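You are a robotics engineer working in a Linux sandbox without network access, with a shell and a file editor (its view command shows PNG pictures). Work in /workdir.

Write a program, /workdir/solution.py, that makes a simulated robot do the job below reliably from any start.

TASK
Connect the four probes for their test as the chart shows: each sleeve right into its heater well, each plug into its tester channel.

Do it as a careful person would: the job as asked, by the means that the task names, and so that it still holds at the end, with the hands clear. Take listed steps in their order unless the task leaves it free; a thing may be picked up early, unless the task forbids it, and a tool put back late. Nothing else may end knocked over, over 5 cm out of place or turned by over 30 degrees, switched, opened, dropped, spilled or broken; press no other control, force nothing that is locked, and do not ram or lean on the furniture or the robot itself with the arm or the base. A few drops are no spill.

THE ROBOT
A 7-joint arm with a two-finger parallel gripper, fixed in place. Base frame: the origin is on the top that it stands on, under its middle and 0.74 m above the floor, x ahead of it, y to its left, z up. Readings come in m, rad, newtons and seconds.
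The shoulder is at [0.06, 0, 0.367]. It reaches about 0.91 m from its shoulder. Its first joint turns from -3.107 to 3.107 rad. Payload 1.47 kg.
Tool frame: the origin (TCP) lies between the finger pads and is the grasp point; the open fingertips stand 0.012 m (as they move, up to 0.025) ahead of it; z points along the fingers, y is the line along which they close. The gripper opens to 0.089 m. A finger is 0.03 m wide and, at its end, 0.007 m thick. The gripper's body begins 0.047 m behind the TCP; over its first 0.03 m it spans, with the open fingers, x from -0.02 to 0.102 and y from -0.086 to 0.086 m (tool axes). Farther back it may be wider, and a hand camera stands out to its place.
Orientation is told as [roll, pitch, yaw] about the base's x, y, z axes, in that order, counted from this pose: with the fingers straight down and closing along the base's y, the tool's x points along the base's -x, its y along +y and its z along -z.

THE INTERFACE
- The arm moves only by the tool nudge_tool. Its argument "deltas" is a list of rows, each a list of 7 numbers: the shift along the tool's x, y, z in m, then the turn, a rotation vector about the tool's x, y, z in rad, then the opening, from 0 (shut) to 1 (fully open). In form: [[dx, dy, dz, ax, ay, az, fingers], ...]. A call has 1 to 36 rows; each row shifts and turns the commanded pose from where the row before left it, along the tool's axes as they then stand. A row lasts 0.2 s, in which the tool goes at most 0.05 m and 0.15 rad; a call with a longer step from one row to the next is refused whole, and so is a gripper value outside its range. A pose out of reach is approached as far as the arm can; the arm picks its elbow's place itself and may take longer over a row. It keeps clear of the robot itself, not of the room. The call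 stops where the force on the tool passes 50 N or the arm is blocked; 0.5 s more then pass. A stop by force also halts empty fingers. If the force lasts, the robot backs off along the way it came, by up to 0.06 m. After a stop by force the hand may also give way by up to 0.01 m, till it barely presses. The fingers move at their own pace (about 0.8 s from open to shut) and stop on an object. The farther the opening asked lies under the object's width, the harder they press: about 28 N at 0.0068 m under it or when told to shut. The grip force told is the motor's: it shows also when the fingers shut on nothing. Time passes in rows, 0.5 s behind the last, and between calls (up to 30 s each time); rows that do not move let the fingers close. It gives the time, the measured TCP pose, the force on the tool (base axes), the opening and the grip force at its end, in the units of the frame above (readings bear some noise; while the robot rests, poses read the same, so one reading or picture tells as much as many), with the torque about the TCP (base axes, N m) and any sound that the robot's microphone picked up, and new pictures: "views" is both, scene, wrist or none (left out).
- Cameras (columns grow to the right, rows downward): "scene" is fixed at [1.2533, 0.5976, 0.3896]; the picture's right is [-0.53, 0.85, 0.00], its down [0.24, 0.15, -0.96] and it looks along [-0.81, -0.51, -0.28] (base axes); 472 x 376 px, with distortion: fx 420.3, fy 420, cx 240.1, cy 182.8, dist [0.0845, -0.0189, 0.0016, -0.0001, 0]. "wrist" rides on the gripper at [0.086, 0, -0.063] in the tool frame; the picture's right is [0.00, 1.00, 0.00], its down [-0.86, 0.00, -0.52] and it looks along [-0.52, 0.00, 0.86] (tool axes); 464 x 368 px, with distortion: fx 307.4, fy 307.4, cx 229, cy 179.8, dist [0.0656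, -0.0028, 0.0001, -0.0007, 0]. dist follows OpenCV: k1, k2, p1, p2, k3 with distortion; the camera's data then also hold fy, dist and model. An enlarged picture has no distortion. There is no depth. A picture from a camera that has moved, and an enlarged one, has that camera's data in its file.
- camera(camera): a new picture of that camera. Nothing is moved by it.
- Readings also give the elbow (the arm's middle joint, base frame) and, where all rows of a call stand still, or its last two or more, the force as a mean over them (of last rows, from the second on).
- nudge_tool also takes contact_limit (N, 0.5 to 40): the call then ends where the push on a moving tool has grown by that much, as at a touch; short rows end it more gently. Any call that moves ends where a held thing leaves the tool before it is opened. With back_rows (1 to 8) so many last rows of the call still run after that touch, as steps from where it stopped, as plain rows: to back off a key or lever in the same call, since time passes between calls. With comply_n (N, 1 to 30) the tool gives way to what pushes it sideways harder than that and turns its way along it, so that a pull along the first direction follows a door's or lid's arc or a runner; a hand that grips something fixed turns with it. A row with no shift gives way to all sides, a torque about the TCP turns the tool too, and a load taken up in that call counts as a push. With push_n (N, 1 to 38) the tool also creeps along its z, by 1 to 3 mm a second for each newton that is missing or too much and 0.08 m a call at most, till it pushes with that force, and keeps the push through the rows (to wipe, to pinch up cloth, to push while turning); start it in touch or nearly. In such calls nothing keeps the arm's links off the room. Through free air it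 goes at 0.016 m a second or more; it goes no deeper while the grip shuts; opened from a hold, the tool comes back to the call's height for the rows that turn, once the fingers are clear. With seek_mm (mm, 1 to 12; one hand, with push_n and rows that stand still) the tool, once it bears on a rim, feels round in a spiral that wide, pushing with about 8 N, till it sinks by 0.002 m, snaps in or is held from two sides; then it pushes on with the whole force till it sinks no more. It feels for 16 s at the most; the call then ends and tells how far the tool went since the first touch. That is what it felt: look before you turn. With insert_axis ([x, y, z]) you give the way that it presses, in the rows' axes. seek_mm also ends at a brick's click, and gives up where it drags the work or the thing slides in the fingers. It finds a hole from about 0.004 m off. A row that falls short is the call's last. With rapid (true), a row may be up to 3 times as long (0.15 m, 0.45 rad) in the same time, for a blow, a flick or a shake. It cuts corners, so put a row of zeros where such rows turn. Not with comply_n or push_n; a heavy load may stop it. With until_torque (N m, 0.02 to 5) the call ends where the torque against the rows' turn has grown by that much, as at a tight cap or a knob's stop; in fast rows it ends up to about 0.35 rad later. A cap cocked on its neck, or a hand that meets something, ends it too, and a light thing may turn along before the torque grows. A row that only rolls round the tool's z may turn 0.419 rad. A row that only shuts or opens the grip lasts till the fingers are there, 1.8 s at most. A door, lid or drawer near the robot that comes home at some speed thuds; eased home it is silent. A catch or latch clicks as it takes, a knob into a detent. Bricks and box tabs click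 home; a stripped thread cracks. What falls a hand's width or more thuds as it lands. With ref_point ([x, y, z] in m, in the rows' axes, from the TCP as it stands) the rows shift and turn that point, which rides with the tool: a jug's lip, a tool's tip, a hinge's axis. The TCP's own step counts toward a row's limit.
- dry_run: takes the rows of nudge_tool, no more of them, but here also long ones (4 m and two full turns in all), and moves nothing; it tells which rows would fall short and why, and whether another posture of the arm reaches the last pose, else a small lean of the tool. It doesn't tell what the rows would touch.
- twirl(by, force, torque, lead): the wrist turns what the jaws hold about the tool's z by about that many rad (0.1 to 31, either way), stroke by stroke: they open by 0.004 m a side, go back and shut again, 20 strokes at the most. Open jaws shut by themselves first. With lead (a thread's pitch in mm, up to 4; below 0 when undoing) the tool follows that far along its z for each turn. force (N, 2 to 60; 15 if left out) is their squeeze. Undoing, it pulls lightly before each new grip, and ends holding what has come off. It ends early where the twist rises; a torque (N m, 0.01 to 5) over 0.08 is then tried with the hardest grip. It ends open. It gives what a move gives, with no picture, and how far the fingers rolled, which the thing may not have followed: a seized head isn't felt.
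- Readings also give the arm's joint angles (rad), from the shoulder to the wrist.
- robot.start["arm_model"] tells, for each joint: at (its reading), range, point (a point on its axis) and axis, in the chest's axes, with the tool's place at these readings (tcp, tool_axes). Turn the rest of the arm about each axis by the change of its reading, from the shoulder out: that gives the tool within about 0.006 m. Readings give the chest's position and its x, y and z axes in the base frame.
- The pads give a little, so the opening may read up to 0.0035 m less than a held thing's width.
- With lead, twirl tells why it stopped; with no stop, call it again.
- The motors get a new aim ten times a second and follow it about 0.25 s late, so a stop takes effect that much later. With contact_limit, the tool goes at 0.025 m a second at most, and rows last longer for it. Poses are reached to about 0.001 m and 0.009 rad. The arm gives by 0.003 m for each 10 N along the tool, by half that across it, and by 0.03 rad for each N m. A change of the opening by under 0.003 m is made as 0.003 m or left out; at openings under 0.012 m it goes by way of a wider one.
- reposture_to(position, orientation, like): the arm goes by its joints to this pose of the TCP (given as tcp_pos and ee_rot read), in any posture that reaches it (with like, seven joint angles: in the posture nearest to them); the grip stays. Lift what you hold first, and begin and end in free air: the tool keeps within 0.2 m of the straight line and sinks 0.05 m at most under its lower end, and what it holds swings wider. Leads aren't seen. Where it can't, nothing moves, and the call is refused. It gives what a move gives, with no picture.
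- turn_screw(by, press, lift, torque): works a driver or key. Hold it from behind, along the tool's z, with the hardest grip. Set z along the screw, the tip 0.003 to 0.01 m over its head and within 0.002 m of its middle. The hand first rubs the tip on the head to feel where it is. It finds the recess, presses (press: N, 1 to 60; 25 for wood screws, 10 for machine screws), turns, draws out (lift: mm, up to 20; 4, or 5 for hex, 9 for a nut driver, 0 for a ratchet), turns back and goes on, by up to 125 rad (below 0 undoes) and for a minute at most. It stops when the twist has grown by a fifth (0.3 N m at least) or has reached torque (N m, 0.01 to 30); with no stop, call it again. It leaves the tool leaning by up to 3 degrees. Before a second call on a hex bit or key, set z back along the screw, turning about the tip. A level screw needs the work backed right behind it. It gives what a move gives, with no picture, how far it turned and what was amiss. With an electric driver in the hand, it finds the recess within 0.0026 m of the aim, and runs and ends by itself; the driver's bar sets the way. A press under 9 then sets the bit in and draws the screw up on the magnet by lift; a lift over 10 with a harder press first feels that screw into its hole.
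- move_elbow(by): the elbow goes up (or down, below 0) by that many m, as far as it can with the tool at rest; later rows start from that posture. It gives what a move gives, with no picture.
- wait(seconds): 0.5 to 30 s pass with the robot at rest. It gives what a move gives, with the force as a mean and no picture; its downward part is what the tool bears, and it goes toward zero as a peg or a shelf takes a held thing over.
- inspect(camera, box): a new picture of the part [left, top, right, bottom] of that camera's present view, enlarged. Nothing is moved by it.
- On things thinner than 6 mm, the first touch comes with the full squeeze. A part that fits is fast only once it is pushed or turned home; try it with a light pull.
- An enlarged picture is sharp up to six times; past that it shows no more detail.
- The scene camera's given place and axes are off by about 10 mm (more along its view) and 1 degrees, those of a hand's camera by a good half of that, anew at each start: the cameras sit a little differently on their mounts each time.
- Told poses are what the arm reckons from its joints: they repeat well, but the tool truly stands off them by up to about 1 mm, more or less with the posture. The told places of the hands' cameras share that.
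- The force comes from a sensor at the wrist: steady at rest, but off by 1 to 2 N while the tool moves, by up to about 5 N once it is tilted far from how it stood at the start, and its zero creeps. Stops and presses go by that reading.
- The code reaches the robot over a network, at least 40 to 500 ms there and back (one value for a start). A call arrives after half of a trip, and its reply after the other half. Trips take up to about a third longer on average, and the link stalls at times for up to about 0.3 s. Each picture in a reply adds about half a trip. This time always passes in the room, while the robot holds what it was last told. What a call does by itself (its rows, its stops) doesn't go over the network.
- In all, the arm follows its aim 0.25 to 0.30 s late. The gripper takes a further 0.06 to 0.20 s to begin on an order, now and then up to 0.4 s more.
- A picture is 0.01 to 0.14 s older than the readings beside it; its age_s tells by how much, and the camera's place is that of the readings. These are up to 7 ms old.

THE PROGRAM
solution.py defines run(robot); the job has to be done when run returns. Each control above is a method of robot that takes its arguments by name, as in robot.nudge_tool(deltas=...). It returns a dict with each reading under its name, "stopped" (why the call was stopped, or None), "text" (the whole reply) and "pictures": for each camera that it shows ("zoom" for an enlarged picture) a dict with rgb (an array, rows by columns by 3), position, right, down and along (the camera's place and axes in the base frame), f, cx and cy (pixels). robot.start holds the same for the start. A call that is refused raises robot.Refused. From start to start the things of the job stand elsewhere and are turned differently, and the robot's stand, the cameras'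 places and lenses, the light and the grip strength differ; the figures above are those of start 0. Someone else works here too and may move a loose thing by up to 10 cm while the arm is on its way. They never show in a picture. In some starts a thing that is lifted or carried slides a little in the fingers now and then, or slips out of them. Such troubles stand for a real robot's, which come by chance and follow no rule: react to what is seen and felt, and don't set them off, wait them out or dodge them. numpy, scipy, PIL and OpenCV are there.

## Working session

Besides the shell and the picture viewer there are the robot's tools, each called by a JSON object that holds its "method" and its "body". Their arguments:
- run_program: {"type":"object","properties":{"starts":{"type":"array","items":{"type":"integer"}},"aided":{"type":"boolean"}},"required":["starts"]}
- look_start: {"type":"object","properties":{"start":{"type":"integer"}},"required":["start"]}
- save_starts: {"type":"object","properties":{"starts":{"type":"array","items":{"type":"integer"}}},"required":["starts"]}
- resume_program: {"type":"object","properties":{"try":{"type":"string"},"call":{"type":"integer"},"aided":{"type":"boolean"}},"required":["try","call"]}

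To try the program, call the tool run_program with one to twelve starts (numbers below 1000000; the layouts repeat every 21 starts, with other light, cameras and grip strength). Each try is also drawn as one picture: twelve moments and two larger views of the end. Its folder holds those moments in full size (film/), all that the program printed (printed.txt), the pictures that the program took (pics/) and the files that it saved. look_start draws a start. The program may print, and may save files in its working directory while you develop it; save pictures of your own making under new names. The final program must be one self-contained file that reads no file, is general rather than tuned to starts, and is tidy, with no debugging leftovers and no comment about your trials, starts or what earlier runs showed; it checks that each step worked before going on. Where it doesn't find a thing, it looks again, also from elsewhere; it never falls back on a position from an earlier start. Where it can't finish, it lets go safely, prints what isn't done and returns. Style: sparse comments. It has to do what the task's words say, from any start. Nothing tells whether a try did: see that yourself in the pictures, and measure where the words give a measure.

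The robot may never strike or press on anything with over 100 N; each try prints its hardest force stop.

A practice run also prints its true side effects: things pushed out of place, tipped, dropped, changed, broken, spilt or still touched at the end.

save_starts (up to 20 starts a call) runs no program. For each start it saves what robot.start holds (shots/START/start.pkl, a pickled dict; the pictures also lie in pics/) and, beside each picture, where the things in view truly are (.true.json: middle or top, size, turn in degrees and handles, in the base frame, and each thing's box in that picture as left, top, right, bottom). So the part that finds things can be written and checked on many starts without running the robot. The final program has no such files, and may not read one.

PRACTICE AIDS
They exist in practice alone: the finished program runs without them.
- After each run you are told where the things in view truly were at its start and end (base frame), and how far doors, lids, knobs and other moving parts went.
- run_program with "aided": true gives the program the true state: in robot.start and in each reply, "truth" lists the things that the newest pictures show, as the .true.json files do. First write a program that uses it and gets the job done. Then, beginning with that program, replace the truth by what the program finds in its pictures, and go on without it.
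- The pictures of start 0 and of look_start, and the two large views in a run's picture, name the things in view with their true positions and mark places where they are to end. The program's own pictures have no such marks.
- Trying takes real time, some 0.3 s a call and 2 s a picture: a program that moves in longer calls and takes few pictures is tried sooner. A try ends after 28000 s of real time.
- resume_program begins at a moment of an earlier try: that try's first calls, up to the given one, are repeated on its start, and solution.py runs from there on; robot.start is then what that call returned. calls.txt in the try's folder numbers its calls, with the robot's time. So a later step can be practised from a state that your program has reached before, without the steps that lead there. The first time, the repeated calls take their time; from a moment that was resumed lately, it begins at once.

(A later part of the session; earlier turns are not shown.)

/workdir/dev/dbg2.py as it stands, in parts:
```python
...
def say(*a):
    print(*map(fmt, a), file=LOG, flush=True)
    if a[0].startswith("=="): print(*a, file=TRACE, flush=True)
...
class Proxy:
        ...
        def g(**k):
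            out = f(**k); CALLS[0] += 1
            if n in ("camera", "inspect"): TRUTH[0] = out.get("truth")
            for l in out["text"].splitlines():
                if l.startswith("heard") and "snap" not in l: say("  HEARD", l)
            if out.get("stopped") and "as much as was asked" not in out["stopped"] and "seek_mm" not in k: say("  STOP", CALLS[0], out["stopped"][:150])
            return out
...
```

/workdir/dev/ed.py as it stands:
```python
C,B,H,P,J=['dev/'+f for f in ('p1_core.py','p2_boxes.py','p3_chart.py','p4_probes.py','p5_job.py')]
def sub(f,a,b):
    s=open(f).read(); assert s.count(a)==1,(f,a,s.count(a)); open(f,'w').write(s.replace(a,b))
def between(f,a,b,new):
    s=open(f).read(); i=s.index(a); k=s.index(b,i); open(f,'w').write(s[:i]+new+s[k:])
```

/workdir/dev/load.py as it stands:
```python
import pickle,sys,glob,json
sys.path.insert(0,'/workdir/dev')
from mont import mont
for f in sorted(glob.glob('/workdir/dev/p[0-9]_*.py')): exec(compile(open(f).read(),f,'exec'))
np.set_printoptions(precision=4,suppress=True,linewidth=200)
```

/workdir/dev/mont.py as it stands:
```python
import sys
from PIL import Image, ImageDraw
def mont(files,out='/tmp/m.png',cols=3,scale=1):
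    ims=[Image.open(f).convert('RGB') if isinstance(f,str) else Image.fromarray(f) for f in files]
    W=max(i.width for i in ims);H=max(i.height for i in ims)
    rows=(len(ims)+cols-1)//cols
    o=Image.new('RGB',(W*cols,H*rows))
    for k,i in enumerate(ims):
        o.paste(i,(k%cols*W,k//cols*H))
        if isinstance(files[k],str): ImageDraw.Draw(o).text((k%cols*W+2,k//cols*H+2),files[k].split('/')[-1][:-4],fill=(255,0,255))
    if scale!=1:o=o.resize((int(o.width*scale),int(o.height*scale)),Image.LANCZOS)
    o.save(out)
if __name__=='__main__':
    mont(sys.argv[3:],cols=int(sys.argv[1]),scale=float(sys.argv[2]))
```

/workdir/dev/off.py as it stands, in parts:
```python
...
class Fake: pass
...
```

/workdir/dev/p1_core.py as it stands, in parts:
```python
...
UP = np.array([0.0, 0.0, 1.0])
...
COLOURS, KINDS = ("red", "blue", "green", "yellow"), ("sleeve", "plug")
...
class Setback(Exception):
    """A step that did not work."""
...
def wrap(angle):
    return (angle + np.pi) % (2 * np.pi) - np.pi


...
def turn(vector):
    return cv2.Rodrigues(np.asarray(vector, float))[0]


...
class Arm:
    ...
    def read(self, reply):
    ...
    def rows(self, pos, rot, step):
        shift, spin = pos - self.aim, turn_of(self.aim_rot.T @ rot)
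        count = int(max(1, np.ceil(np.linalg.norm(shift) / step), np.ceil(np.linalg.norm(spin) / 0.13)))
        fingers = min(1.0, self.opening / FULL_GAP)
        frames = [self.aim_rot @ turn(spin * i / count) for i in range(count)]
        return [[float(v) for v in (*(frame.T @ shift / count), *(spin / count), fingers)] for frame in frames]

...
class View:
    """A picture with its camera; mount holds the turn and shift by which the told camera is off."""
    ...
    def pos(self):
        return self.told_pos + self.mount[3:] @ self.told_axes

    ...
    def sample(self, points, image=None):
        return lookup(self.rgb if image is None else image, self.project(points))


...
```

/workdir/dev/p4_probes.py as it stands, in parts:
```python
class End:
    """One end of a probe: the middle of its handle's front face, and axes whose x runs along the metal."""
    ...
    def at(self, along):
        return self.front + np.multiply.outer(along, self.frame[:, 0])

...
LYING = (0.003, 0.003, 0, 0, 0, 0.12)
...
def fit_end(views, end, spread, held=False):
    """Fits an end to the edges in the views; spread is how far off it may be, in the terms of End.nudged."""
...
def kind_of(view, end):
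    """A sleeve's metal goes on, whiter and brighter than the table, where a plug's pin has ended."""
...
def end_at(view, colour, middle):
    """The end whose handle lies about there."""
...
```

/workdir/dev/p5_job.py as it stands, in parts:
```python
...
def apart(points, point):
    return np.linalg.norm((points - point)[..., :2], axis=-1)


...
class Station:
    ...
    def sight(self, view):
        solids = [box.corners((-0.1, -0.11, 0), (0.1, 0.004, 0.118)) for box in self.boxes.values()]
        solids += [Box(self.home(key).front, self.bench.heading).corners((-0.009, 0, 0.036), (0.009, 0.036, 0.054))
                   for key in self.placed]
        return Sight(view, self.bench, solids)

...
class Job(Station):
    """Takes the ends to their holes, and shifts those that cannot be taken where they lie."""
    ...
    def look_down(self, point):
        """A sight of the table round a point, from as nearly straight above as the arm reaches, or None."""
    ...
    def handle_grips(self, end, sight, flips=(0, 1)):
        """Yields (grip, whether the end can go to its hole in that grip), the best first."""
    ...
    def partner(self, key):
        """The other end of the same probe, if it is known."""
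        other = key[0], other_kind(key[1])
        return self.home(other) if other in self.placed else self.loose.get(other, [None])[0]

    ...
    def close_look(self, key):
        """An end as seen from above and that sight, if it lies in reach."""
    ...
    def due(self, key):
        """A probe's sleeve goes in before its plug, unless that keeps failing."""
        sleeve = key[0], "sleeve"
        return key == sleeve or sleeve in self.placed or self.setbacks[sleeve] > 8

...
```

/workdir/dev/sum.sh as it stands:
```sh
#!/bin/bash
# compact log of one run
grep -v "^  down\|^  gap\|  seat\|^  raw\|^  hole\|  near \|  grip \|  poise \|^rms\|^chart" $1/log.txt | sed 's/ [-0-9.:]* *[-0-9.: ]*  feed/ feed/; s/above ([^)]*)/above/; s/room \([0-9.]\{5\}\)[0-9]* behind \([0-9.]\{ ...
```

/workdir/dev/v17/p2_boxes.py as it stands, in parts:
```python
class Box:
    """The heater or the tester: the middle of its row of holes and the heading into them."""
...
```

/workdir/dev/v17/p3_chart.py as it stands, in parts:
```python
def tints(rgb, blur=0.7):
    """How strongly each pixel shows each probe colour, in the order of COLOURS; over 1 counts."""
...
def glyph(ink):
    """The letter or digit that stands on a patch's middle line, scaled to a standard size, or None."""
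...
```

```bash
cd /workdir; dev/sum.sh runs/029_start215 200 | grep -n -A3 "== .* yellow sleeve" | head -70 | cut -c1-200
```

```text
36:== 429s yellow sleeve 0  call 303
37- [51]  SETBACK it is no longer where it was
38- [53] [54]loose rp(371,121,-166) bp(230,250,177) bs(673,196,-18) yp(338,175,-171) ys(781,245,3)
39:== 445s yellow sleeve 1  call 316
40- [55] [56]  lead [0.722 0.195 0.007] 1.0 0.059
41-  landing [0.72 0.19 0.  ] [-13.7 -15.0] room 0.040 behind 0.058
42-  shift [0.663 0.204 0.024] -179.0 0.058609619814282976 0.0 0.0245
--
56:== 676s yellow sleeve 2  call 466
57- [80]  SETBACK it is no longer where it was
58- [82] [83]loose yp(288,171,-179) ys(724,236,-10)
59:== 690s yellow sleeve 3  call 479
60- [84] [85]  above plug [287.4 125.5] -178 0.82 (0.0281, 0.027, 0.02, 0.0, 0.0) True
61-  landing [0.225 0.115 0.   ] [-178.0 0.0] room 0.145 behind 0.02
62-  landing [0.24 0.13 0.  ] [-178.0 0.0] room 0.138 behind 0.02
--
65:== 737s yellow sleeve 4  call 505
66- [88]  SETBACK it is no longer where it was
67- [90] [91]loose yp(225,160,-178) ys(665,229,9)
68:== 752s yellow sleeve 5  call 518
69- [92] [93]  lead [0.608 0.173 0.007] 7.0 0.058
70-  landing [0.66 0.16 0.  ] [-23.3 -30.0] room 0.038 behind 0.058
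71-  shift [0.607 0.183 0.024] -173.0 0.0580371919413247 0.0 0.0245
--
73:== 795s yellow sleeve 6  call 542
74- [96]  SETBACK it is no longer where it was
75- [98] [99]loose yp(231,157,-164) ys(662,204,-24)
76:== 812s yellow sleeve 7  call 555
77- [100] [101]  above plug [231.0 110.6] -162 0.78 (0.0281, 0.027, 0.02, 0.0, 0.0) True
78-  landing [0.225 0.145 0.   ] [-162.4 0.0] room 0.166 behind 0.02
79-  landing [0.24 0.13 0.  ] [-167.4 15.0] room 0.140 behind 0.031
--
82:== 859s yellow sleeve 8  call 581
83- [104]  SETBACK it is no longer where it was
84- [106] [107]loose yp(223,190,-161) ys(664,208,-5)
85-== 873s yellow plug 0  call 594
--
89:== 942s yellow sleeve 9  call 637
90- [115] [116]  lead [0.639 0.198 0.007] -40.0 0.07
91-  landing [0.735 0.13  0.   ] [-25.4 15.0] room 0.049 behind 0.069
92-  shift [0.672 0.16  0.024] -40.0 0.06997293307585865 0.0 0.0245
--
94:== 980s yellow sleeve 9  call 659
95- [119] [120]  lead [0.682 0.155 0.007] -25.0 0.059
96-  landing [0.72 0.16 0.  ] [-10.0 15.0] room 0.051 behind 0.058
97-  shift [0.662 0.17  0.024] 155.0 0.05856223868751147 0.0 0.0245
--
99:== 1022s yellow sleeve 10  call 682
100- [123]  SETBACK it is no longer where it was
101- [125] [126]loose ys(720,202,-17)
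102:== 1037s yellow sleeve 11  call 695
103- [127] [128]  lead [0.66  0.174 0.007] -22.0 0.062
104-  landing [0.66 0.16 0.  ] [-7.0 15.0] room 0.033 behind 0.062
105-  shift [0.598 0.168 0.024] 158.0 0.06236078253155673 0.0 0.0245
--
107:== 1080s yellow sleeve 12  call 718
108- [131]  SETBACK it is no longer where it was
109- [133] [134]loose ys(658,203,-32)
110:== 1095s yellow sleeve 13  call 732
111- [135] [136]  lead [0.599 0.192 0.007] -36.0 0.068
112-  landing [0.735 0.13  0.   ] [-20.7 15.0] room 0.046 behind 0.068
113-  shift [0.671 0.154 0.024] -36.0 0.06829602548011264 0.0 0.0245
--
115:== 1137s yellow sleeve 14  call 754
116- [139]  SETBACK it is no longer where it was
117- [141] [142]loose ys(736,176,-20)
118:== 1152s yellow sleeve 15  call 767
119- [143] [144]  lead [0.674 0.153 0.007] -26.0 0.065
120-  landing [0.72  0.145 0.   ] [-10.6 15.0] room 0.039 behind 0.065
121-  shift [0.656 0.157 0.024] 154.0 0.06519665960134415 0.0 0.0245
```

```bash
cd /workdir; python3 dev/show.py runs/029_start215 "[50,51,80,88,96,104,123,131]" 4 0.8; cat dev/off.py; cat dev/show.py
```

```text
exec(open('/workdir/dev/load.py').read())
import time
def say(*a): print(*a)
def tag(*a): pass
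class Fake: pass
def state(run, i):
    """Job as at picture i (surveys before it), and the sight of that picture."""
    L=pickle.load(open(run+'/log.pkl','rb')); r=Fake(); r.start=pickle.load(open('/workdir/shots/11/start.pkl','rb'))
    j=Job(r); j.eye.mount[:]=L[i]['mount']; j.boxes={k:Box(*v) for k,v in L[0]['boxes'].items()}; j.wiring=L[0]['wiring']; j.placed=set(L[i]['placed'])
    j.bench=Box((j.boxes["sleeve"].middle+j.boxes["plug"].middle)/2,j.boxes["sleeve"].heading)
    views=[View(l['P'],j.eye.mount) for l in L[:i+1] if l.get('tag')=='survey'][-2:]
    it=iter(views); j.look_at=lambda *a,**k: next(it); j.survey()
    return j, j.sight(View(L[i]['P'],j.eye.mount))
import sys
args=sys.argv[1:]
exec(open('/workdir/dev/load.py').read())
L=pickle.load(open(args[0]+'/log.pkl','rb'))
if len(args)==1:
    print([(i,l.get('tag')) for i,l in enumerate(L)]); sys.exit()
ims=[]
sel=eval(args[1])
if isinstance(sel,str): sel=[i for i,l in enumerate(L) if l.get('tag') in sel.split(',')]
for i in sel:
    v=View(L[i]['P'],L[i]['mount']); im=(np.clip((v.rgb/255.)**0.75,0,1)*255).astype(np.uint8)
    for e in L[i].get('ends',[]):
        e=End(*e); p,n,k=silhouette(v,e)
        for q in v.project(e.front+p@e.frame.T): cv2.circle(im,(int(q[0]*16),int(q[1]*16)),14,(0,255,255),-1,cv2.LINE_AA,4)
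    cv2.putText(im,f"{i} {L[i].get('tag')}",(3,16),0,0.55,(255,0,255),1); ims.append(im)
mont(ims,cols=int(args[2]),scale=float(args[3]))
```

View /tmp/m.png

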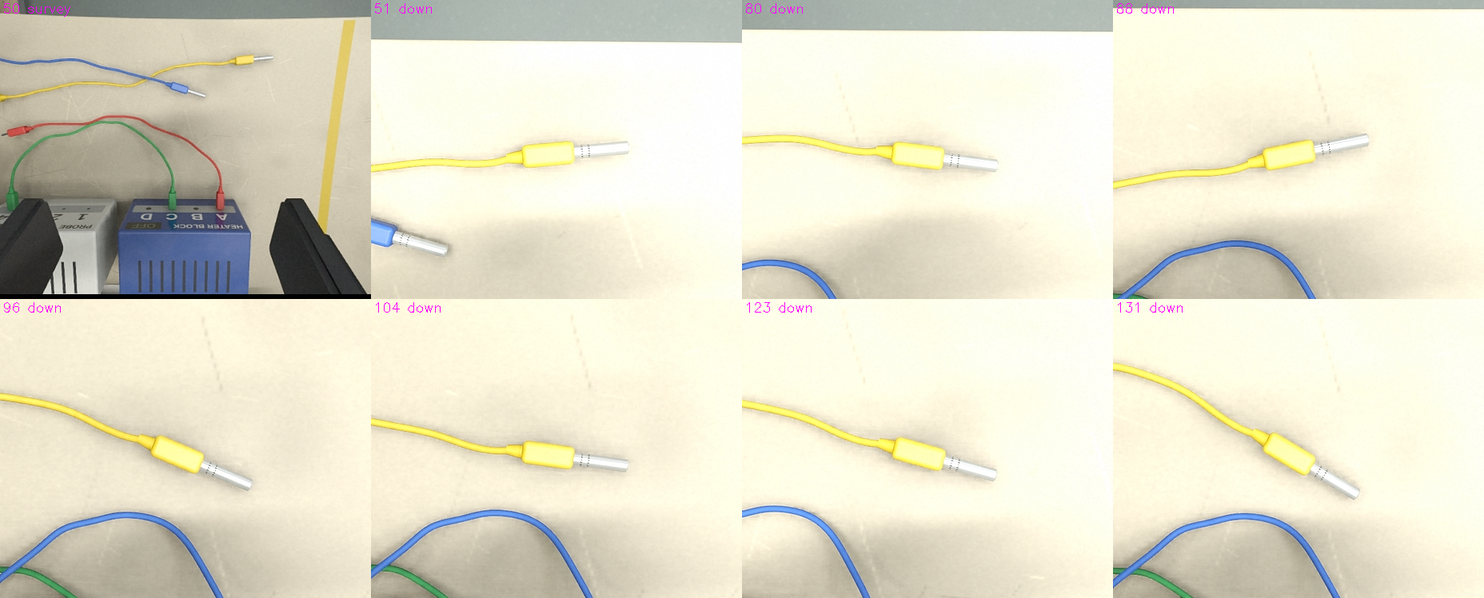

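```bash
cd /workdir; cat dev/load.py; cat > dev/col.py <<'EOF'
exec(open('/workdir/dev/load.py').read())
for run in sorted(glob.glob('runs/029_*')+glob.glob('runs/022_*')+glob.glob('runs/017_*')+glob.glob('runs/018_*')):
    L=pickle.load(open(run+'/log.pkl','rb')); rows=[]
    for i,l in enumerate(L):
        if l.get('tag') not in('down',): continue
        rgb=cv2.GaussianBlur(l['P']['rgb'].astype(np.float32),(0,0),0.7); r,g,b=np.moveaxis(rgb,-1,0)
        m=np.minimum(r,g); y=(m-b)/(m+b+14); ok=(r-g)/(r+g+14)<0.15
        core=cv2.erode(((y>0.22)&ok&(g-r<15)).astype(np.uint8),np.ones((15,15)))>0
        med=np.median(rgb.reshape(-1,3),0)
        rows.append((med[1],i,med,np.median(y),np.percentile(y[(y<0.3)&ok],98), np.median(rgb[core],0) if core.sum()>50 else None, np.percentile(y[core],10) if core.sum()>50 else 9))
    b=max(rows,key=lambda r:r[0]); w=min(rows,key=lambda r:r[6])
    print(run[5:],'bright',b[1],b[2].round(),'tableY %.2f..%.2f p98 %.2f'%(min(r[3] for r in rows),max(r[3] for r in rows),max(r[4] for r in rows)),'worst handle',w[1],w[5] is not None and w[5].round(),round(float(w[6]),2),'table',w[2].round())
EOF
python3 dev/col.py
```

```text
import pickle,sys,glob,json
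sys.path.insert(0,'/workdir/dev')
from mont import mont
for f in sorted(glob.glob('/workdir/dev/p[0-9]_*.py')): exec(compile(open(f).read(),f,'exec'))
np.set_printoptions(precision=4,suppress=True,linewidth=200)
017_start0 bright 91 [179. 172. 145.] tableY 0.08..0.09 p98 0.11 worst handle 55 [190. 166.  67.] 0.39 table [176. 166. 138.]
017_start1 bright 60 [155. 142. 117.] tableY 0.09..0.10 p98 0.12 worst handle 26 [207. 171.  59.] 0.45 table [152. 138. 113.]
017_start10 bright 34 [200. 188. 155.] tableY 0.09..0.11 p98 0.13 worst handle 37 [228. 194.  72.] 0.43 table [178. 167. 137.]
017_start12 bright 101 [185. 171. 140.] tableY 0.09..0.11 p98 0.13 worst handle 41 [194. 162.  60.] 0.42 table [180. 166. 136.]
017_start13 bright 121 [209. 195. 164.] tableY 0.08..0.09 p98 0.11 worst handle 51 [255. 227.  97.] 0.38 table [203. 189. 158.]
017_start3 bright 66 [165. 155. 131.] tableY 0.08..0.10 p98 0.12 worst handle 38 [184. 156.  57.] 0.43 table [139. 130. 109.]
017_start4 bright 21 [170. 168. 149.] tableY -0.02..0.07 p98 0.11 worst handle 71 [206. 182.  75.] 0.39 table [158. 154. 137.]
017_start5 bright 74 [187. 178. 143.] tableY 0.10..0.12 p98 0.14 worst handle 60 [227. 194.  68.] 0.45 table [170. 161. 129.]
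017_start6 bright 34 [172. 159. 134.] tableY 0.08..0.09 p98 0.10 worst handle 20 [190. 160.  67.] 0.38 table [172. 158. 132.]
017_start7 bright 38 [185. 170. 137.] tableY 0.09..0.10 p98 0.12 worst handle 38 [207. 173.  68.] 0.4 table [185. 170. 137.]
017_start8 bright 37 [171. 161. 139.] tableY 0.07..0.08 p98 0.11 worst handle 34 [173. 148.  58.] 0.39 table [162. 150. 128.]
017_start9 bright 66 [187. 178. 148.] tableY 0.08..0.10 p98 0.11 worst handle 52 [181. 158.  60.] 0.41 table [165. 157. 129.]
018_start11 bright 96 [153. 152. 125.] tableY 0.00..0.10 p98 0.15 worst handle 132 [166. 145.  39.] 0.48 table [115. 116. 109.]
018_start14 bright 15 [217. 207. 171.] tableY 0.09..0.10 p98 0.12 worst handle 36 [254. 254. 105.] 0.39 table [216. 205. 169.]
018_start15 bright 66 [183. 167. 140.] tableY 0.08..0.10 p98 0.11 worst handle 41 [179. 145.  26.] 0.44 table [148. 134. 111.]
018_start16 bright 70 [175. 158. 125.] tableY 0.11..0.12 p98 0.14 worst handle 24 [188. 154.  55.] 0.43 table [172. 154. 122.]
018_start17 bright 53 [182. 158. 129.] tableY 0.10..0.11 p98 0.13 worst handle 53 [233. 184.  69.] 0.43 table [182. 158. 129.]
018_start18 bright 16 [158. 151. 124.] tableY 0.08..0.09 p98 0.11 worst handle 16 [172. 152.  57.] 0.41 table [158. 151. 124.]
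018_start19 bright 58 [178. 161. 132.] tableY 0.09..0.11 p98 0.12 worst handle 40 [231. 187.  63.] 0.46 table [178. 160. 131.]
018_start20 bright 66 [195. 181. 154.] tableY 0.08..0.09 p98 0.11 worst handle 18 [254. 220.  83.] 0.42 table [188. 173. 146.]
018_start21 bright 83 [176. 162. 132.] tableY 0.09..0.11 p98 0.13 worst handle 39 [220. 182.  62.] 0.46 table [161. 148. 121.]
018_start23 bright 43 [187. 176. 152.] tableY 0.07..0.08 p98 0.09 worst handle 43 [251. 213.  90.] 0.38 table [187. 176. 152.]
018_start25 bright 21 [174. 165. 136.] tableY 0.09..0.11 p98 0.14 worst handle 69 [220. 188.  70.] 0.43 table [163. 155. 126.]
018_start34 bright 22 [194. 181. 154.] tableY 0.07..0.09 p98 0.10 worst handle 22 [213. 180.  72.] 0.4 table [194. 181. 154.]
022_start0 bright 69 [188. 178. 149.] tableY 0.08..0.09 p98 0.11 worst handle 69 [203. 177.  71.] 0.38 table [188. 178. 149.]
022_start1 bright 69 [167. 154. 127.] tableY 0.09..0.10 p98 0.11 worst handle 32 [198. 163.  56.] 0.45 table [145. 133. 108.]
022_start11 bright 56 [161. 159. 131.] tableY 0.09..0.10 p98 0.11 worst handle 21 [197. 175.  59.] 0.46 table [143. 141. 115.]
022_start12 bright 51 [188. 174. 143.] tableY 0.09..0.11 p98 0.13 worst handle 71 [205. 171.  61.] 0.44 table [158. 146. 119.]
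022_start13 bright 39 [206. 190. 158.] tableY 0.08..0.10 p98 0.12 worst handle 55 [255. 223.  96.] 0.38 table [199. 185. 155.]
022_start15 bright 61 [195. 178. 149.] tableY 0.08..0.09 p98 0.11 worst handle 36 [202. 168.  59.] 0.33 table [166. 150. 123.]
022_start16 bright 50 [170. 153. 121.] tableY 0.11..0.12 p98 0.14 worst handle 36 [174. 142.  50.] 0.43 table [159. 142. 111.]
022_start32 bright 24 [195. 183. 147.] tableY 0.10..0.11 p98 0.13 worst handle 38 [235. 208.  91.] 0.37 table [186. 176. 143.]
022_start33 bright 50 [170. 170. 150.] tableY 0.05..0.07 p98 0.08 worst handle 64 [218. 195.  73.] 0.43 table [168. 168. 148.]
022_start4 bright 52 [169. 165. 147.] tableY 0.06..0.07 p98 0.09 worst handle 52 [222. 197.  82.] 0.39 table [169. 165. 147.]
022_start5 bright 74 [183. 173. 140.] tableY 0.10..0.11 p98 0.14 worst handle 49 [200. 171.  61.] 0.42 table [176. 166. 132.]
022_start9 bright 55 [179. 170. 142.] tableY 0.08..0.10 p98 0.12 worst handle 21 [225. 195.  72.] 0.43 table [168. 159. 132.]
029_start210 bright 37 [218. 196. 160.] tableY 0.09..0.10 p98 0.13 worst handle 17 [255. 224.  93.] 0.39 table [207. 187. 153.]
029_start211 bright 73 [191. 182. 152.] tableY 0.09..0.10 p98 0.12 worst handle 35 [238. 204.  75.] 0.43 table [176. 166. 137.]
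029_start212 bright 46 [196. 185. 156.] tableY 0.08..0.09 p98 0.11 worst handle 43 [245. 210.  87.] 0.39 table [183. 173. 145.]
029_start213 bright 67 [198. 184. 153.] tableY 0.09..0.10 p98 0.12 worst handle 36 [247. 207.  76.] 0.43 table [187. 173. 144.]
029_start214 bright 185 [134. 126. 100.] tableY 0.10..0.11 p98 0.13 worst handle 224 [156. 130.  33.] 0.35 table [104.  97.  75.]
029_start215 bright 163 [254. 254. 238.] tableY 0.03..0.07 p98 0.11 worst handle 272 [254. 254. 157.] 0.22 table [241. 229. 197.]
029_start216 bright 33 [173. 170. 148.] tableY 0.07..0.07 p98 0.10 worst handle 19 [182. 162.  68.] 0.37 table [163. 160. 137.]
029_start217 bright 18 [198. 195. 165.] tableY 0.07..0.09 p98 0.11 worst handle 39 [207. 185.  73.] 0.4 table [192. 188. 160.]
029_start218 bright 15 [221. 210. 173.] tableY 0.09..0.10 p98 0.14 worst handle 35 [250. 225. 103.] 0.35 table [207. 197. 163.]
029_start219 bright 16 [172. 165. 135.] tableY 0.09..0.11 p98 0.13 worst handle 22 [233. 201.  75.] 0.42 table [164. 157. 127.]
029_start220 bright 63 [158. 145. 120.] tableY 0.09..0.10 p98 0.12 worst handle 32 [199. 164.  55.] 0.43 table [154. 141. 116.]
029_start221 bright 70 [145. 133. 107.] tableY 0.10..0.11 p98 0.13 worst handle 21 [192. 159.  48.] 0.49 table [137. 125.  99.]
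```

```bash
cd /workdir; python3 - <<'EOF'
exec(open('/workdir/dev/load.py').read())
L=pickle.load(open('runs/029_start215/log.pkl','rb'))
for i,l in enumerate(L[:100]):
    if l.get('tag') in('down','near'):
        print(i,l['tag'],l['P']['position'].round(2),l['P']['along'].round(2),np.median(l['P']['rgb'].reshape(-1,3),0))
EOF
python3 dev/show.py runs/029_start215 "[14,15,33,34,35,36,37,38,57,58,59,60,61,62,63,64]" 4 0.7
```

```text
17 down [0.34 0.01 0.4 ] [-0.   -0.19 -0.98] [205. 194. 168.]
20 down [0.34 0.01 0.4 ] [-0.   -0.19 -0.98] [196. 185. 160.]
23 down [0.34 0.01 0.4 ] [-0.   -0.19 -0.98] [204. 193. 166.]
24 down [0.46 0.06 0.29] [-0.   -0.19 -0.98] [233. 221. 190.]
27 down [0.37 0.01 0.4 ] [-0.   -0.19 -0.98] [215. 203. 176.]
30 down [0.64 0.03 0.4 ] [-0.   -0.19 -0.98] [231. 220. 191.]
31 near [0.55 0.06 0.14] [ 0.58 -0.15 -0.8 ] [206. 193. 169.]
37 down [0.31 0.04 0.4 ] [-0.   -0.19 -0.98] [210. 198. 170.]
38 near [0.4  0.07 0.14] [-0.56 -0.22 -0.8 ] [154. 148. 121.]
44 down [0.77 0.1  0.29] [-0.01 -0.19 -0.98] [235. 224. 194.]
45 near [0.67 0.11 0.14] [ 0.6  -0.03 -0.8 ] [202. 193. 165.]
51 down [0.77 0.2  0.29] [-0.   -0.19 -0.98] [254. 253. 229.]
55 down [0.77 0.2  0.29] [-0.01 -0.19 -0.98] [253. 251. 217.]
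56 down [0.72 0.19 0.29] [-0.   -0.19 -0.98] [254. 253. 227.]
59 down [0.66 0.15 0.29] [-0.   -0.19 -0.98] [246. 234. 203.]
60 near [0.56 0.15 0.14] [ 0.6  -0.03 -0.8 ] [222. 211. 184.]
66 down [0.38 0.19 0.29] [-0.   -0.19 -0.98] [209. 199. 172.]
67 near [0.48 0.17 0.14] [-0.6   0.11 -0.79] [141. 134. 110.]
73 down [0.39 0.08 0.29] [-0.   -0.19 -0.98] [232. 218. 186.]
74 near [0.48 0.1  0.14] [-0.59 -0.15 -0.79] [168. 158. 126.]
80 down [0.71 0.19 0.29] [ 0.   -0.2  -0.98] [254. 253. 225.]
84 down [0.71 0.19 0.29] [-0.   -0.2  -0.98] [254. 253. 224.]
85 down [0.3  0.13 0.4 ] [-0.   -0.2  -0.98] [219. 208. 178.]
88 down [0.65 0.18 0.29] [-0.01 -0.2  -0.98] [254. 249. 215.]
92 down [0.65 0.18 0.29] [-0.   -0.19 -0.98] [253. 244. 211.]
93 down [0.61 0.17 0.29] [-0.   -0.19 -0.98] [254. 251. 217.]
96 down [0.65 0.16 0.29] [-0.   -0.2  -0.98] [240. 229. 198.]
```

View /tmp/m.png

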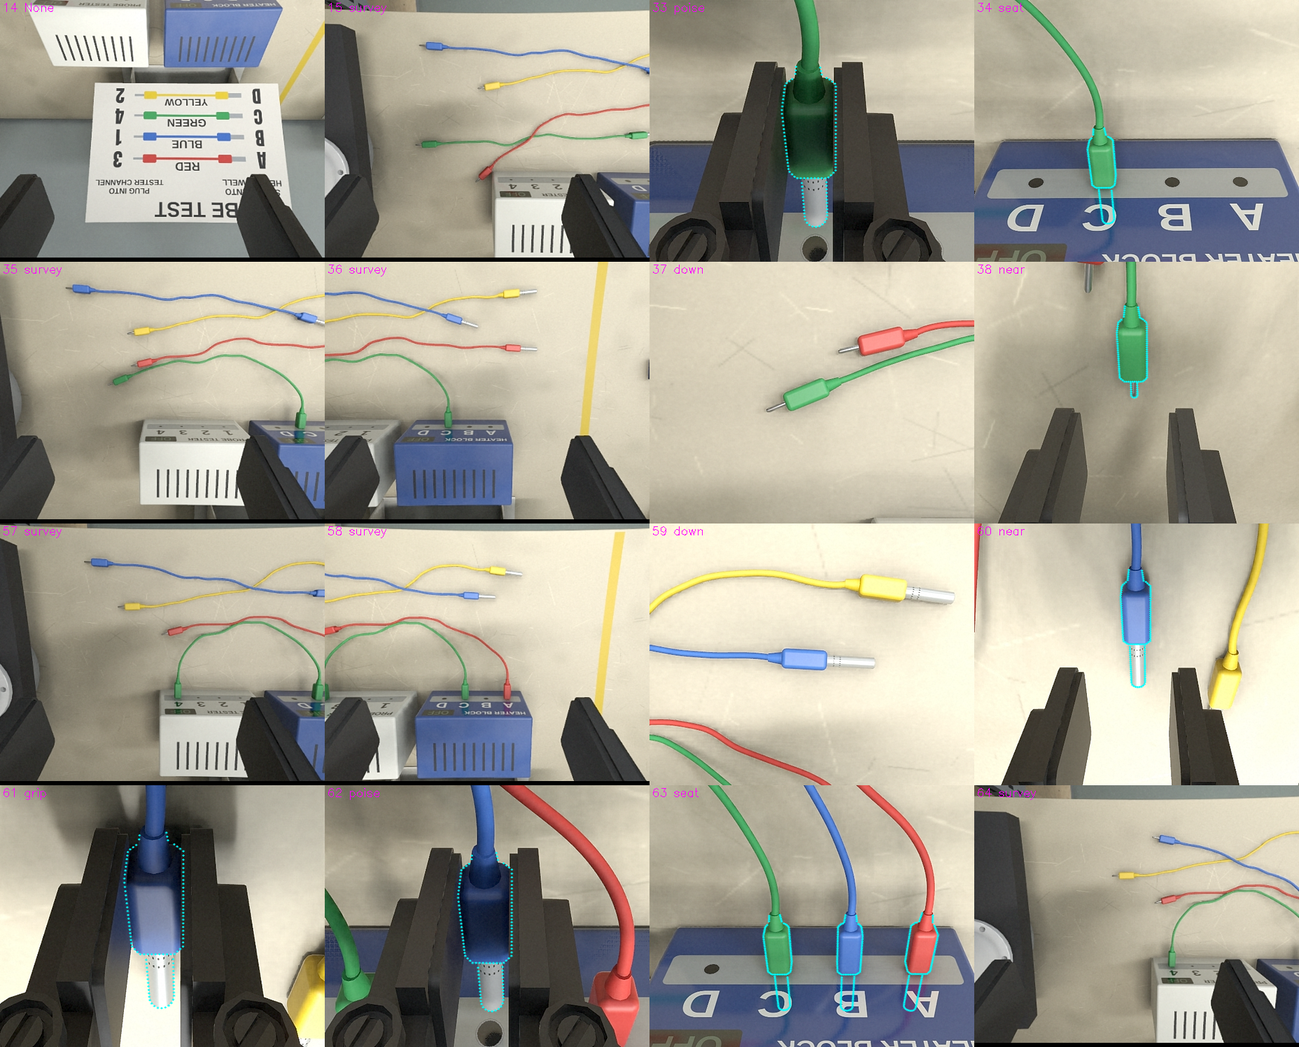

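```bash
cd /workdir; cat > dev/mkset.py <<'EOF'
exec(open('/workdir/dev/off.py').read())
out=[]; rnd=np.random.default_rng(1)
for run in sorted(glob.glob('runs/029_*')+glob.glob('runs/022_*')):
    if '215' in run: continue
    L=pickle.load(open(run+'/log.pkl','rb'))
    for tagname,n in (('down',5),('survey',1)):
      idx=[i for i,l in enumerate(L) if l.get('tag')==tagname]
      for i in rnd.choice(idx,n,replace=False):
        out.append((run,int(i),tagname,L[i]['P'],L[i]['mount'],L[0]['boxes'],L[0]['wiring'],L[i]['placed']))
pickle.dump(out,open('/tmp/set.pkl','wb')); print(len(out))
EOF
cat > dev/expo.py <<'EOF'
exec(open('/workdir/dev/off.py').read())
import os
from multiprocessing import Pool
S=pickle.load(open('/tmp/set.pkl','rb'))
r=Fake(); r.start=pickle.load(open('/workdir/shots/11/start.pkl','rb'))
def ends(item,level):
    run,i,tg,P,mount,boxes,wiring,placed=item
    j=Job(r); j.eye.mount[:]=mount; j.boxes={k:Box(*v) for k,v in boxes.items()}; j.wiring=wiring; j.placed=set(placed)
    j.bench=Box((j.boxes["sleeve"].middle+j.boxes["plug"].middle)/2,j.boxes["sleeve"].heading)
    gain=level/np.percentile(P['rgb'][...,1],70) if level else 1
    P=dict(P,rgb=np.clip(P['rgb']*float(gain),0,254).astype(np.uint8))
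    s=j.sight(View(P,j.eye.mount))
    return [(e.colour,e.kind,e.front,e.heading,e.match) for e in s.ends],{c:len(v) for c,v in s.spots.items()}
def work(a): return ends(S[a[0]],a[1])
with Pool(2) as p:
    if not os.path.exists('/tmp/ref.pkl'): pickle.dump(p.map(work,[(i,0) for i in range(len(S))]),open('/tmp/ref.pkl','wb'))
    ref=pickle.load(open('/tmp/ref.pkl','rb'))
    for level in map(float,sys.argv[1:]):
        got=p.map(work,[(i,level) for i in range(len(S))]); st=Counter(); errs=[]; bad=[]
        for k,((a,sa),(b,sb)) in enumerate(zip(ref,got)):
            for c,kind,f,h,m in a:
                st['n']+=1; near=[e for e in b if e[0]==c and np.linalg.norm(e[2]-f)<0.01]
                if not near: st['miss '+c]+=1; bad.append((k,'miss',c)); continue
                errs.append(np.linalg.norm(near[0][2]-f))
                if near[0][1]!=kind: st['kind '+kind]+=1; bad.append((k,kind,c))
            st['extra']+=sum(not [e for e in a if e[0]==g[0] and np.linalg.norm(e[2]-g[2])<0.01] for g in b)
            st['blown']+=sum(sb[c]>1.5*sa[c]+60 for c in sa)
        print(level,dict(st),'err mm',np.percentile(errs,[50,95,100])*1000, bad[:8] if len(bad)<12 else '')
EOF
python3 dev/mkset.py; rm -f /tmp/ref.pkl; time python3 dev/expo.py 80 280 320
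```

```text
138
80.0 {'n': 211, 'extra': 1, 'blown': 0, 'miss blue': 1, 'miss yellow': 2} err mm [0.0124 0.0586 1.4049] [(41, 'miss', 'blue'), (65, 'miss', 'yellow'), (115, 'miss', 'yellow')]
280.0 {'n': 211, 'extra': 1, 'blown': 0, 'miss yellow': 8, 'miss blue': 4, 'kind sleeve': 6} err mm [0.0382 1.2174 4.018 ] 
320.0 {'n': 211, 'kind sleeve': 37, 'miss blue': 24, 'extra': 12, 'blown': 0, 'miss yellow': 21, 'miss red': 8, 'miss green': 1} err mm [0.0687 1.7089 6.5922] 
real	0m53.067s
user	1m39.528s
sys	0m4.373s
```

```bash
cd /workdir; python3 - <<'EOF'
exec(open('dev/ed.py').read())
between(H,"def tints(","def glyph(",'''def tints(rgb, blur=0.7):
    """How strongly each pixel shows each probe colour, in the order of COLOURS; over 1 counts."""
    r, g, b = np.moveaxis(cv2.GaussianBlur(rgb.astype(np.float32), (0, 0), blur), -1, 0)

    def lead(high, low, usual, washed_out):
        return (high - low) / (high + low + 14) / np.interp(high, (225, 252), (usual, washed_out))

    yellow = np.minimum(lead(np.minimum(r, g), b, 0.32, 0.17), 2 + lead(r, g, 0.1, 0.1))
    return np.stack([lead(r, np.maximum(g, b), 0.2, 0.135), lead(b, np.maximum(r, g), 0.11, 0.05),
                     lead(g, np.maximum(r, b), 0.11, 0.05), yellow], -1).astype(np.float32)


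''')
EOF
python3 dev/expo.py 0 250 280 320
```

```text
0.0 {'n': 211, 'extra': 0, 'blown': 0} err mm [0.     0.0052 0.0205] []
250.0 {'n': 211, 'extra': 0, 'blown': 1, 'kind sleeve': 1} err mm [0.0301 1.1535 3.8906] [(96, 'sleeve', 'yellow')]
280.0 {'n': 211, 'extra': 1, 'blown': 1, 'kind sleeve': 9, 'miss blue': 1} err mm [0.04   1.3258 8.9464] [(5, 'sleeve', 'yellow'), (22, 'sleeve', 'blue'), (23, 'sleeve', 'red'), (41, 'miss', 'blue'), (53, 'sleeve', 'blue'), (54, 'sleeve', 'yellow'), (96, 'sleeve', 'yellow'), (106, 'sleeve', 'green')]
320.0 {'n': 211, 'kind sleeve': 71, 'extra': 1, 'blown': 0, 'miss blue': 4, 'miss yellow': 1} err mm [0.0764 1.2087 9.0303] 
```

```bash
cd /workdir; cat > dev/kind.py <<'EOF'
exec(open('/workdir/dev/off.py').read())
S=pickle.load(open('/tmp/set.pkl','rb')); ref=pickle.load(open('/tmp/ref.pkl','rb'))
def feats(view,end):
    x, y = np.meshgrid(np.arange(0.018, 0.0301, 0.001), np.array([-9, -7, -3, -2, -1, 0, 1, 2, 3, 7, 9]) / 1000)
    rgb = view.sample(end.at(x) + y[..., None] * end.frame[:, 1])
    plain, shade = tints(rgb, 0.1).max(2) < 0.6, np.log(rgb + 10.0)
    core, flank, rim = shade[plain & (np.abs(y) < 0.0025)], shade[plain & (np.abs(y) > 0.004)], shade[plain & (np.abs(y) < 0.004)]
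    if min(len(core), len(flank)) < 5: return [np.nan]*4
    red, _, blue = np.median(core, 0) - np.median(flank, 0)
    gleam = np.percentile(core.mean(1), 85) - np.median(flank.mean(1))
    dark = np.median(flank.mean(1)) - np.percentile(rim.mean(1), 15)
    return blue-red,gleam,dark,np.exp(np.median(flank[:,1]))-10
import matplotlib; matplotlib.use('Agg')
EOF
python3 -c "import matplotlib" 2>&1; sed -i '$d' dev/kind.py; cat >> dev/kind.py <<'EOF'
for level in (0,80,240,260,280,300,320):
    F={'sleeve':[],'plug':[]}
    for item,(a,_) in zip(S,ref):
        P=item[3]; gain=level/np.percentile(P['rgb'][...,1],70) if level else 1
        v=View(dict(P,rgb=np.clip(P['rgb']*float(gain),0,254).astype(np.uint8)),item[4])
        for c,kind,f,h,m in a: F[kind].append(feats(v,End(c,kind,f,turn(h*UP))))
    for k,f in F.items():
        f=np.array(f); s=f[:,0]/0.15+np.minimum(f[:,1],0.2)/0.3
        s2=s+np.interp(f[:,3],(225,250),(0,1))*np.clip(f[:,2],0,1)/0.15
        q=lambda v: np.nanpercentile(v,[0,5,50,95,100]).round(2)
        print(level,k,'old',q(s),'dark',q(f[:,2]),'new',q(s2))
EOF
python3 dev/kind.py
```

```text
Traceback (most recent call last):
  File "<string>", line 1, in <module>
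    import matplotlib
ModuleNotFoundError: No module named 'matplotlib'
0 sleeve old [0.15 1.55 1.93 2.16 2.3 ] dark [-1.42 -0.01  0.13  0.2   0.36] new [0.15 1.55 1.93 2.16 2.3 ]
0 plug old [-0.45 -0.11  0.04  0.25  0.5 ] dark [-1.32  0.    0.03  0.1   0.32] new [-0.45 -0.11  0.04  0.25  0.5 ]
80 sleeve old [0.11 1.38 1.87 2.13 2.28] dark [-1.18 -0.02  0.12  0.19  0.34] new [0.11 1.38 1.87 2.13 2.28]
80 plug old [-0.35 -0.11  0.04  0.21  0.88] dark [-1.07  0.    0.03  0.1   0.3 ] new [-0.35 -0.11  0.04  0.21  0.88]
240 sleeve old [0.13 1.47 1.99 2.42 2.66] dark [-1.7  -0.01  0.13  0.21  0.37] new [0.13 1.52 2.02 2.47 2.66]
240 plug old [-0.53 -0.13  0.03  0.24  0.58] dark [-1.58 -0.    0.03  0.11  0.33] new [-0.53 -0.1   0.05  0.24  0.58]
260 sleeve old [0.42 1.16 1.86 2.4  2.64] dark [-1.73 -0.01  0.13  0.21  0.37] new [0.42 1.53 2.09 2.56 2.97]
260 plug old [-0.68 -0.27  0.04  0.34  0.66] dark [-1.6  -0.    0.03  0.1   0.34] new [-0.51 -0.07  0.13  0.39  0.7 ]
280 sleeve old [0.   0.63 1.49 2.27 2.66] dark [-1.75 -0.02  0.11  0.2   0.32] new [0.93 1.28 2.14 2.64 2.92]
280 plug old [-1.05 -0.65  0.01  0.33  0.77] dark [-1.61 -0.    0.02  0.09  0.33] new [-0.5  -0.13  0.08  0.48  0.77]
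300 sleeve old [-0.11  0.13  1.07  2.19  2.6 ] dark [-1.74 -0.02  0.08  0.17  0.26] new [0.45 0.64 1.57 2.43 2.66]
300 plug old [-1.22 -0.73  0.01  0.39  0.79] dark [-1.62  0.    0.01  0.09  0.29] new [-0.6  -0.29  0.07  0.48  0.88]
320 sleeve old [-0.24  0.    0.59  2.09  2.62] dark [-1.73 -0.02  0.05  0.13  0.2 ] new [0.09 0.2  0.92 2.17 2.62]
320 plug old [-1.48 -0.67  0.    0.29  0.68] dark [-1.63  0.    0.01  0.08  0.28] new [-0.44 -0.29  0.05  0.35  0.68]
```

```bash
cd /workdir; python3 - <<'EOF'
exec(open('dev/ed.py').read())
between(P,"def kind_of(","def end_at(",'''def kind_of(view, end):
    """A sleeve's metal goes on where a plug's pin has ended: whiter than the table, or darker where that glares."""
    x, y = np.meshgrid(np.arange(0.018, 0.0301, 0.001), np.array([-9, -7, -3, -2, -1, 0, 1, 2, 3, 7, 9]) / 1000)
    rgb = view.sample(end.at(x) + y[..., None] * end.frame[:, 1])
    plain, shade = tints(rgb, 0.1).max(2) < 0.6, np.log(rgb + 10.0)
    core, whole, flank = (shade[plain & part] for part in (np.abs(y) < 0.0025, np.abs(y) < 0.004, np.abs(y) > 0.004))
    if min(len(core), len(flank)) < 5:
        return "plug"
    red, _, blue = np.median(core, 0) - np.median(flank, 0)
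    gleam = np.percentile(core.mean(1), 85) - np.median(flank.mean(1))
    shadow = np.median(flank.mean(1)) - np.percentile(whole.mean(1), 15)
    glare = np.interp(np.median(flank[:, 1]), np.log([235, 260]), (0, 1))
    return "sleeve" if (blue - red + min(gleam, 0.2) / 2 + glare * max(shadow, 0)) / 0.15 > 0.85 else "plug"


''')
between(J,"    def close_look(","    def due(",'''    def close_look(self, key):
        """An end as seen from above and that sight, if it lies in reach."""
        end = self.loose.get(key, [None])[0]
        sight = end and apart(end.middle, self.arm.chain.points[0]) < 0.76 and self.look_down(end.middle)
        if not sight:
            return None, None
        near = [e for e in sight.ends if e.colour == key[0] and apart(e.middle, end.middle) < 0.06]
        if not near:
            if self.setbacks[key] % 2 == 0:
                raise Setback("it is no longer where it was")
            return self.loose[key]
        end = min(near, key=lambda e: e.kind != key[1])
        if end.kind != key[1] and self.partner(key):
            end = fit_end([sight.view], End(*key, end.front, end.frame), LYING)
        grip, fit = next(self.handle_grips(end, sight), (None, False)); say("  above", key, end.kind, end.front[:2] * 1000, round(np.degrees(end.heading)), round(end.match, 2), grip and (grip.pos[2].round(4), round(grip.opening, 3), grip.behind, np.degrees(wrap(grip.heading - end.heading)).round(), grip.rot[2, 1].round(2)), fit) #D
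        return end, sight

''')
EOF
python3 dev/expo.py 0 280 300; dev/sum.sh runs/029_start214 190 | sed -n 22,140p | grep -v "landing"
```

```text
0.0 {'n': 211, 'extra': 0, 'blown': 0} err mm [0.     0.0052 0.0205] []
280.0 {'n': 211, 'extra': 1, 'blown': 1, 'miss blue': 1, 'kind sleeve': 1} err mm [0.039  1.3447 8.9464] [(41, 'miss', 'blue'), (135, 'sleeve', 'green')]
300.0 {'n': 211, 'extra': 1, 'blown': 1, 'kind sleeve': 10, 'kind plug': 1} err mm [0.0493 1.4523 8.818 ] [(1, 'sleeve', 'green'), (22, 'sleeve', 'blue'), (23, 'sleeve', 'red'), (38, 'plug', 'yellow'), (47, 'sleeve', 'yellow'), (53, 'sleeve', 'blue'), (55, 'sleeve', 'yellow'), (65, 'sleeve', 'yellow')]
 [29] [30]loose bp(208,137,-175) rp(287,113,174) bs(656,177,4) yp(385,127,176) gp(313,60,-153) ys(831,94,-6) rs(729,161,11)
== 299s green plug 0  call 198
 [31]  above plug [312.9 113.7] -155 0.77 (0.0281, 0.027, 0.02, 0.0, 0.0) True
 feed [0.249 0.244] snap 
 [36] [37]loose bp(208,137,-174) rp(299,128,-159) bs(656,177,3) rs(738,172,20) ys(832,96,-1) yp(384,127,174)
== 363s red sleeve 0  call 240
 [38]  above sleeve [738.2 224.4] 19 0.79 (0.0281, 0.037, 0.02, -20.0, 0.0) True
 feed [0.37 0.69] snap 
 [44] [45]loose bp(208,136,-175) bs(656,177,3) rp(354,136,179) ys(832,96,-1) yp(385,127,173)
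== 435s red plug 0  call 288
 [46]  above plug [354.5 189.1] -179 0.75 None False
  stroke [0.0 27.0 -6.5] [-0.0 -1.0 -0.0] touch [-0.4 0.5 2.5]
 -0,3:0 -1,1:-0 -0,1:-0 -1,-1:-0 -1,-1:-0 -1,-1:1 -1,-1:1 -1,-1:3 1,-1:2 2,-1:5 5,-1:3 6,-1:5 9,-1:3 11,-1:3 13,-1:6 15,-1:3 17,-1:3 20,-1:3 21,-1:3 23,-1:3 25,-1:6 27,-1:4 30,-1:4 31,-1:4 3
 [47] [48]loose bp(214,134,155) bs(640,177,16) rp(367,67,-148) ys(833,94,-6) yp(397,75,-154)
== 505s red plug 0  call 341
 [49]  above plug [367.8 120.5] -150 0.69 None False
  SETBACK no part of the probe can be gripped
 [51] [52]loose bp(214,134,156) bs(640,176,11) yp(398,75,-152) rp(367,67,-152) ys(833,94,-6)
== 523s yellow sleeve 0  call 354
 [53]  lead [0.757 0.155 0.007] -14.0 0.078
  shift [0.645 0.202 0.024] 166.0 0.07809933993822708 0.0 0.0245
 [54] [55]loose bp(213,134,155) bs(640,177,16) ys(752,149,-15) yp(390,64,179) rp(368,69,-148)
== 569s yellow plug 0  call 374
 [56]  above plug [390.0 118.2] 178 0.65 (0.0308, 0.028, 0.031, 0.0, 0.17) False
  shift [0.392 0.202 0.029] -2.0 0.031 -0.17 0.0294
  short [14.8 -27.8 -0.3] [-0.4  0.4 -0.2] stopped in row 5: the force on the tool changed by as much a
  SETBACK its lead is caught
 [58] [59]loose bp(210,133,159) bs(640,176,17) ys(757,149,-8) rp(357,72,-165) yp(372,114,169)
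== 614s red plug 1  call 398
 [60]  above plug [357.9 125.8] -166 0.7 (0.0329, 0.021, 0.003, 0.0, -0.17) False
  shift [0.437 0.204 0.033] 14.0 0.003 -0.17 0.0329
 [61] [62]loose bp(210,133,159) rp(393,149,170) ys(760,150,-28) yp(369,115,-175) bs(639,177,18)
== 657s red plug 1  call 418
 [63]  above plug [392.9 202.0] 171 0.69 (0.0281, 0.027, 0.02, 0.0, 0.0) True
 feed [0.711 0.528] NOSNAP 
 [68]  short [1.0 -4.2 0.8] [-0.8 1.3 0.2] stopped in row 3: it sank and bears again, or is held from t
  seek [0.3 -2.0 0.2] stopped in row 3: it sank and bears again, or is held from two sides; 
 feed [0.438 0.14 ] NOSNAP 
 [69]  short [0.6 -9.4 -0.3] [3.3 -5.8 -0.3] None
  short [0.7 -4.9 1.4] [2.4 -16.2 6.4] None
  short [0.4 -4.0 1.7] [2.3 -22.0 10.0] None
  short [0.1 -4.6 4.9] [7.3 8.3 -1.5] None
  seek [0.2 -4.6 1.0] None
 feed [0.3 1.0] NOSNAP 
 [70]  short [0.3 -5.5 -0.5] [-1.1 0.6 0.1] stopped in row 3: it sank and bears again, or is held from t
  seek [0.4 -2.8 0.8] stopped in row 3: it sank and bears again, or is held from two sides; 
 feed [0.467 0.706] NOSNAP 
 [71]  short [0.3 -9.3 -0.5] [2.3 -10.5 1.2] None
  short [0.0 2.2 -25.5] [-2.6 3.3 5.5] stopped in row 2: the force on the tool changed by as much a
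  SETBACK its lead is caught
 [73] [74]loose bs(640,178,20) yp(365,120,-174) bp(210,134,157) ys(763,151,-21) rp(413,18,-103)
== 797s red plug 2  call 496
 [75]  above plug [414.0 71.2] -104 0.78 (0.0317, 0.038, 0.031, -20.0, 0.17) False
 [76]  lead [0.432 0.129 0.007] -125.0 0.061
  shift [0.481 0.224 0.024] -125.0 0.06112739755453814 0.0 0.0245
 [77] [78]loose rp(406,175,177) bp(210,134,158) bs(640,178,19) yp(364,120,-177) ys(763,150,-27)
== 844s red plug 3  call 520
 [79]  above plug [406.2 228.1] 177 0.8 (0.0281, 0.027, 0.02, 0.0, 0.0) True
 feed [0.357 0.029] snap 
 [84] [85]loose bp(210,134,158) yp(361,121,-178) bs(640,177,18) ys(763,151,-24)
== 904s yellow sleeve 0  call 560
 [86]  above sleeve [764.5 204.1] -23 0.52 (0.0281, 0.027, 0.02, 0.0, 0.0) True
  SETBACK the fingers did not close on it
 [89] [90]loose bp(210,133,159) bs(640,177,18) yp(362,120,-175) ys(762,149,-26)
== 938s yellow sleeve 1  call 580
 [91]  above sleeve [764.4 203.9] -23 0.52 (0.0281, 0.027, 0.02, 0.0, 0.0) True
  SETBACK the fingers did not close on it
 [94] [95]loose bs(640,178,20) bp(210,133,159) yp(361,120,-176) ys(762,148,-27)
== 973s blue sleeve 0  call 601
 [96]  above sleeve [640.1 231.1] 20 0.79 (0.0267, 0.027, 0.031, 0.0, 0.0) False
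  shift [0.585 0.256 0.027] -160.0 0.031 0.0 0.0267
 [97] [98]loose yp(360,120,-179) bp(197,130,161) bs(618,207,14) ys(762,148,-27)
== 1012s blue sleeve 0  call 621
 [99]  above sleeve [617.9 259.6] 13 0.79 (0.0281, 0.027, 0.02, 0.0, 0.0) True
 feed [0.41  0.277] snap 
 [104] [105]loose bp(332,116,-167) yp(363,136,179) ys(763,150,-23)
== 1083s blue plug 0  call 668
 [106]  above plug [332.6 169.4] -167 0.8 (0.0281, 0.037, 0.003, 20.0, 0.0) False
  shift [0.381 0.229 0.028] -147.0 0.003 0.0 0.0281
  short [-0.0 0.6 10.8] [-0.7 0.1 2.0] stopped in row 14: the force on the tool changed by as much 
 [107] [108]loose bp(373,176,161) ys(764,150,-21)
== 1127s blue plug 0  call 690
 [109]  above plug [369.8 231.6] 162 0.73 (0.0317, 0.027, 0.02, 0.0, 0.0) False
  shift [0.427 0.237 0.032] 162.0 0.02 0.0 0.0317
 [110] [111]loose bp(399,191,152) ys(763,149,-24)
== 1167s blue plug 1  call 709
 [112]  above plug [398.1 245.8] 152 0.74 (0.0317, 0.027, 0.02, 0.0, 0.0) False
 [113]  lead [0.565 0.202 0.007] -157.0 0.171
  shift [0.622 0.199 0.024] -157.0 0.17064414109749154 0.0 0.0245
 [114] [115]loose yp(408,198,145) bp(448,134,-166) ys(767,149,-24)
== 1211s blue plug 2  call 732
 [116]  above plug [447.9 187.5] -166 0.8 (0.0317, 0.027, 0.02, 0.0, 0.0) False
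  shift [0.518 0.243 0.032] -166.0 0.02 0.0 0.0317
 [117] [118]loose yp(451,258,131) ys(782,149,-9) bp(476,171,-154)
== 1253s blue plug 3  call 752
 [119]  above plug [475.8 224.5] -154 0.69 (0.0281, 0.027, 0.003, 0.0, 0.0) False
 [120]  lead [0.528 0.249 0.007] -153.0 0.059
  shift [0.449 0.255 0.025] -153.0 0.05874450384032804 0.0 0.0245
 [121] [122]loose bp(392,202,177) yp(444,251,129) ys(782,149,-5)
== 1296s blue plug 4  call 775
 [123]  above plug [391.7 255.0] 178 0.81 (0.0281, 0.027, 0.02, 0.0, 0.0) True
 feed [0.163 0.324] snap 
 [129] [130]loose yp(444,251,128) ys(782,148,-5)
== 1361s yellow sleeve 2  call 818
```

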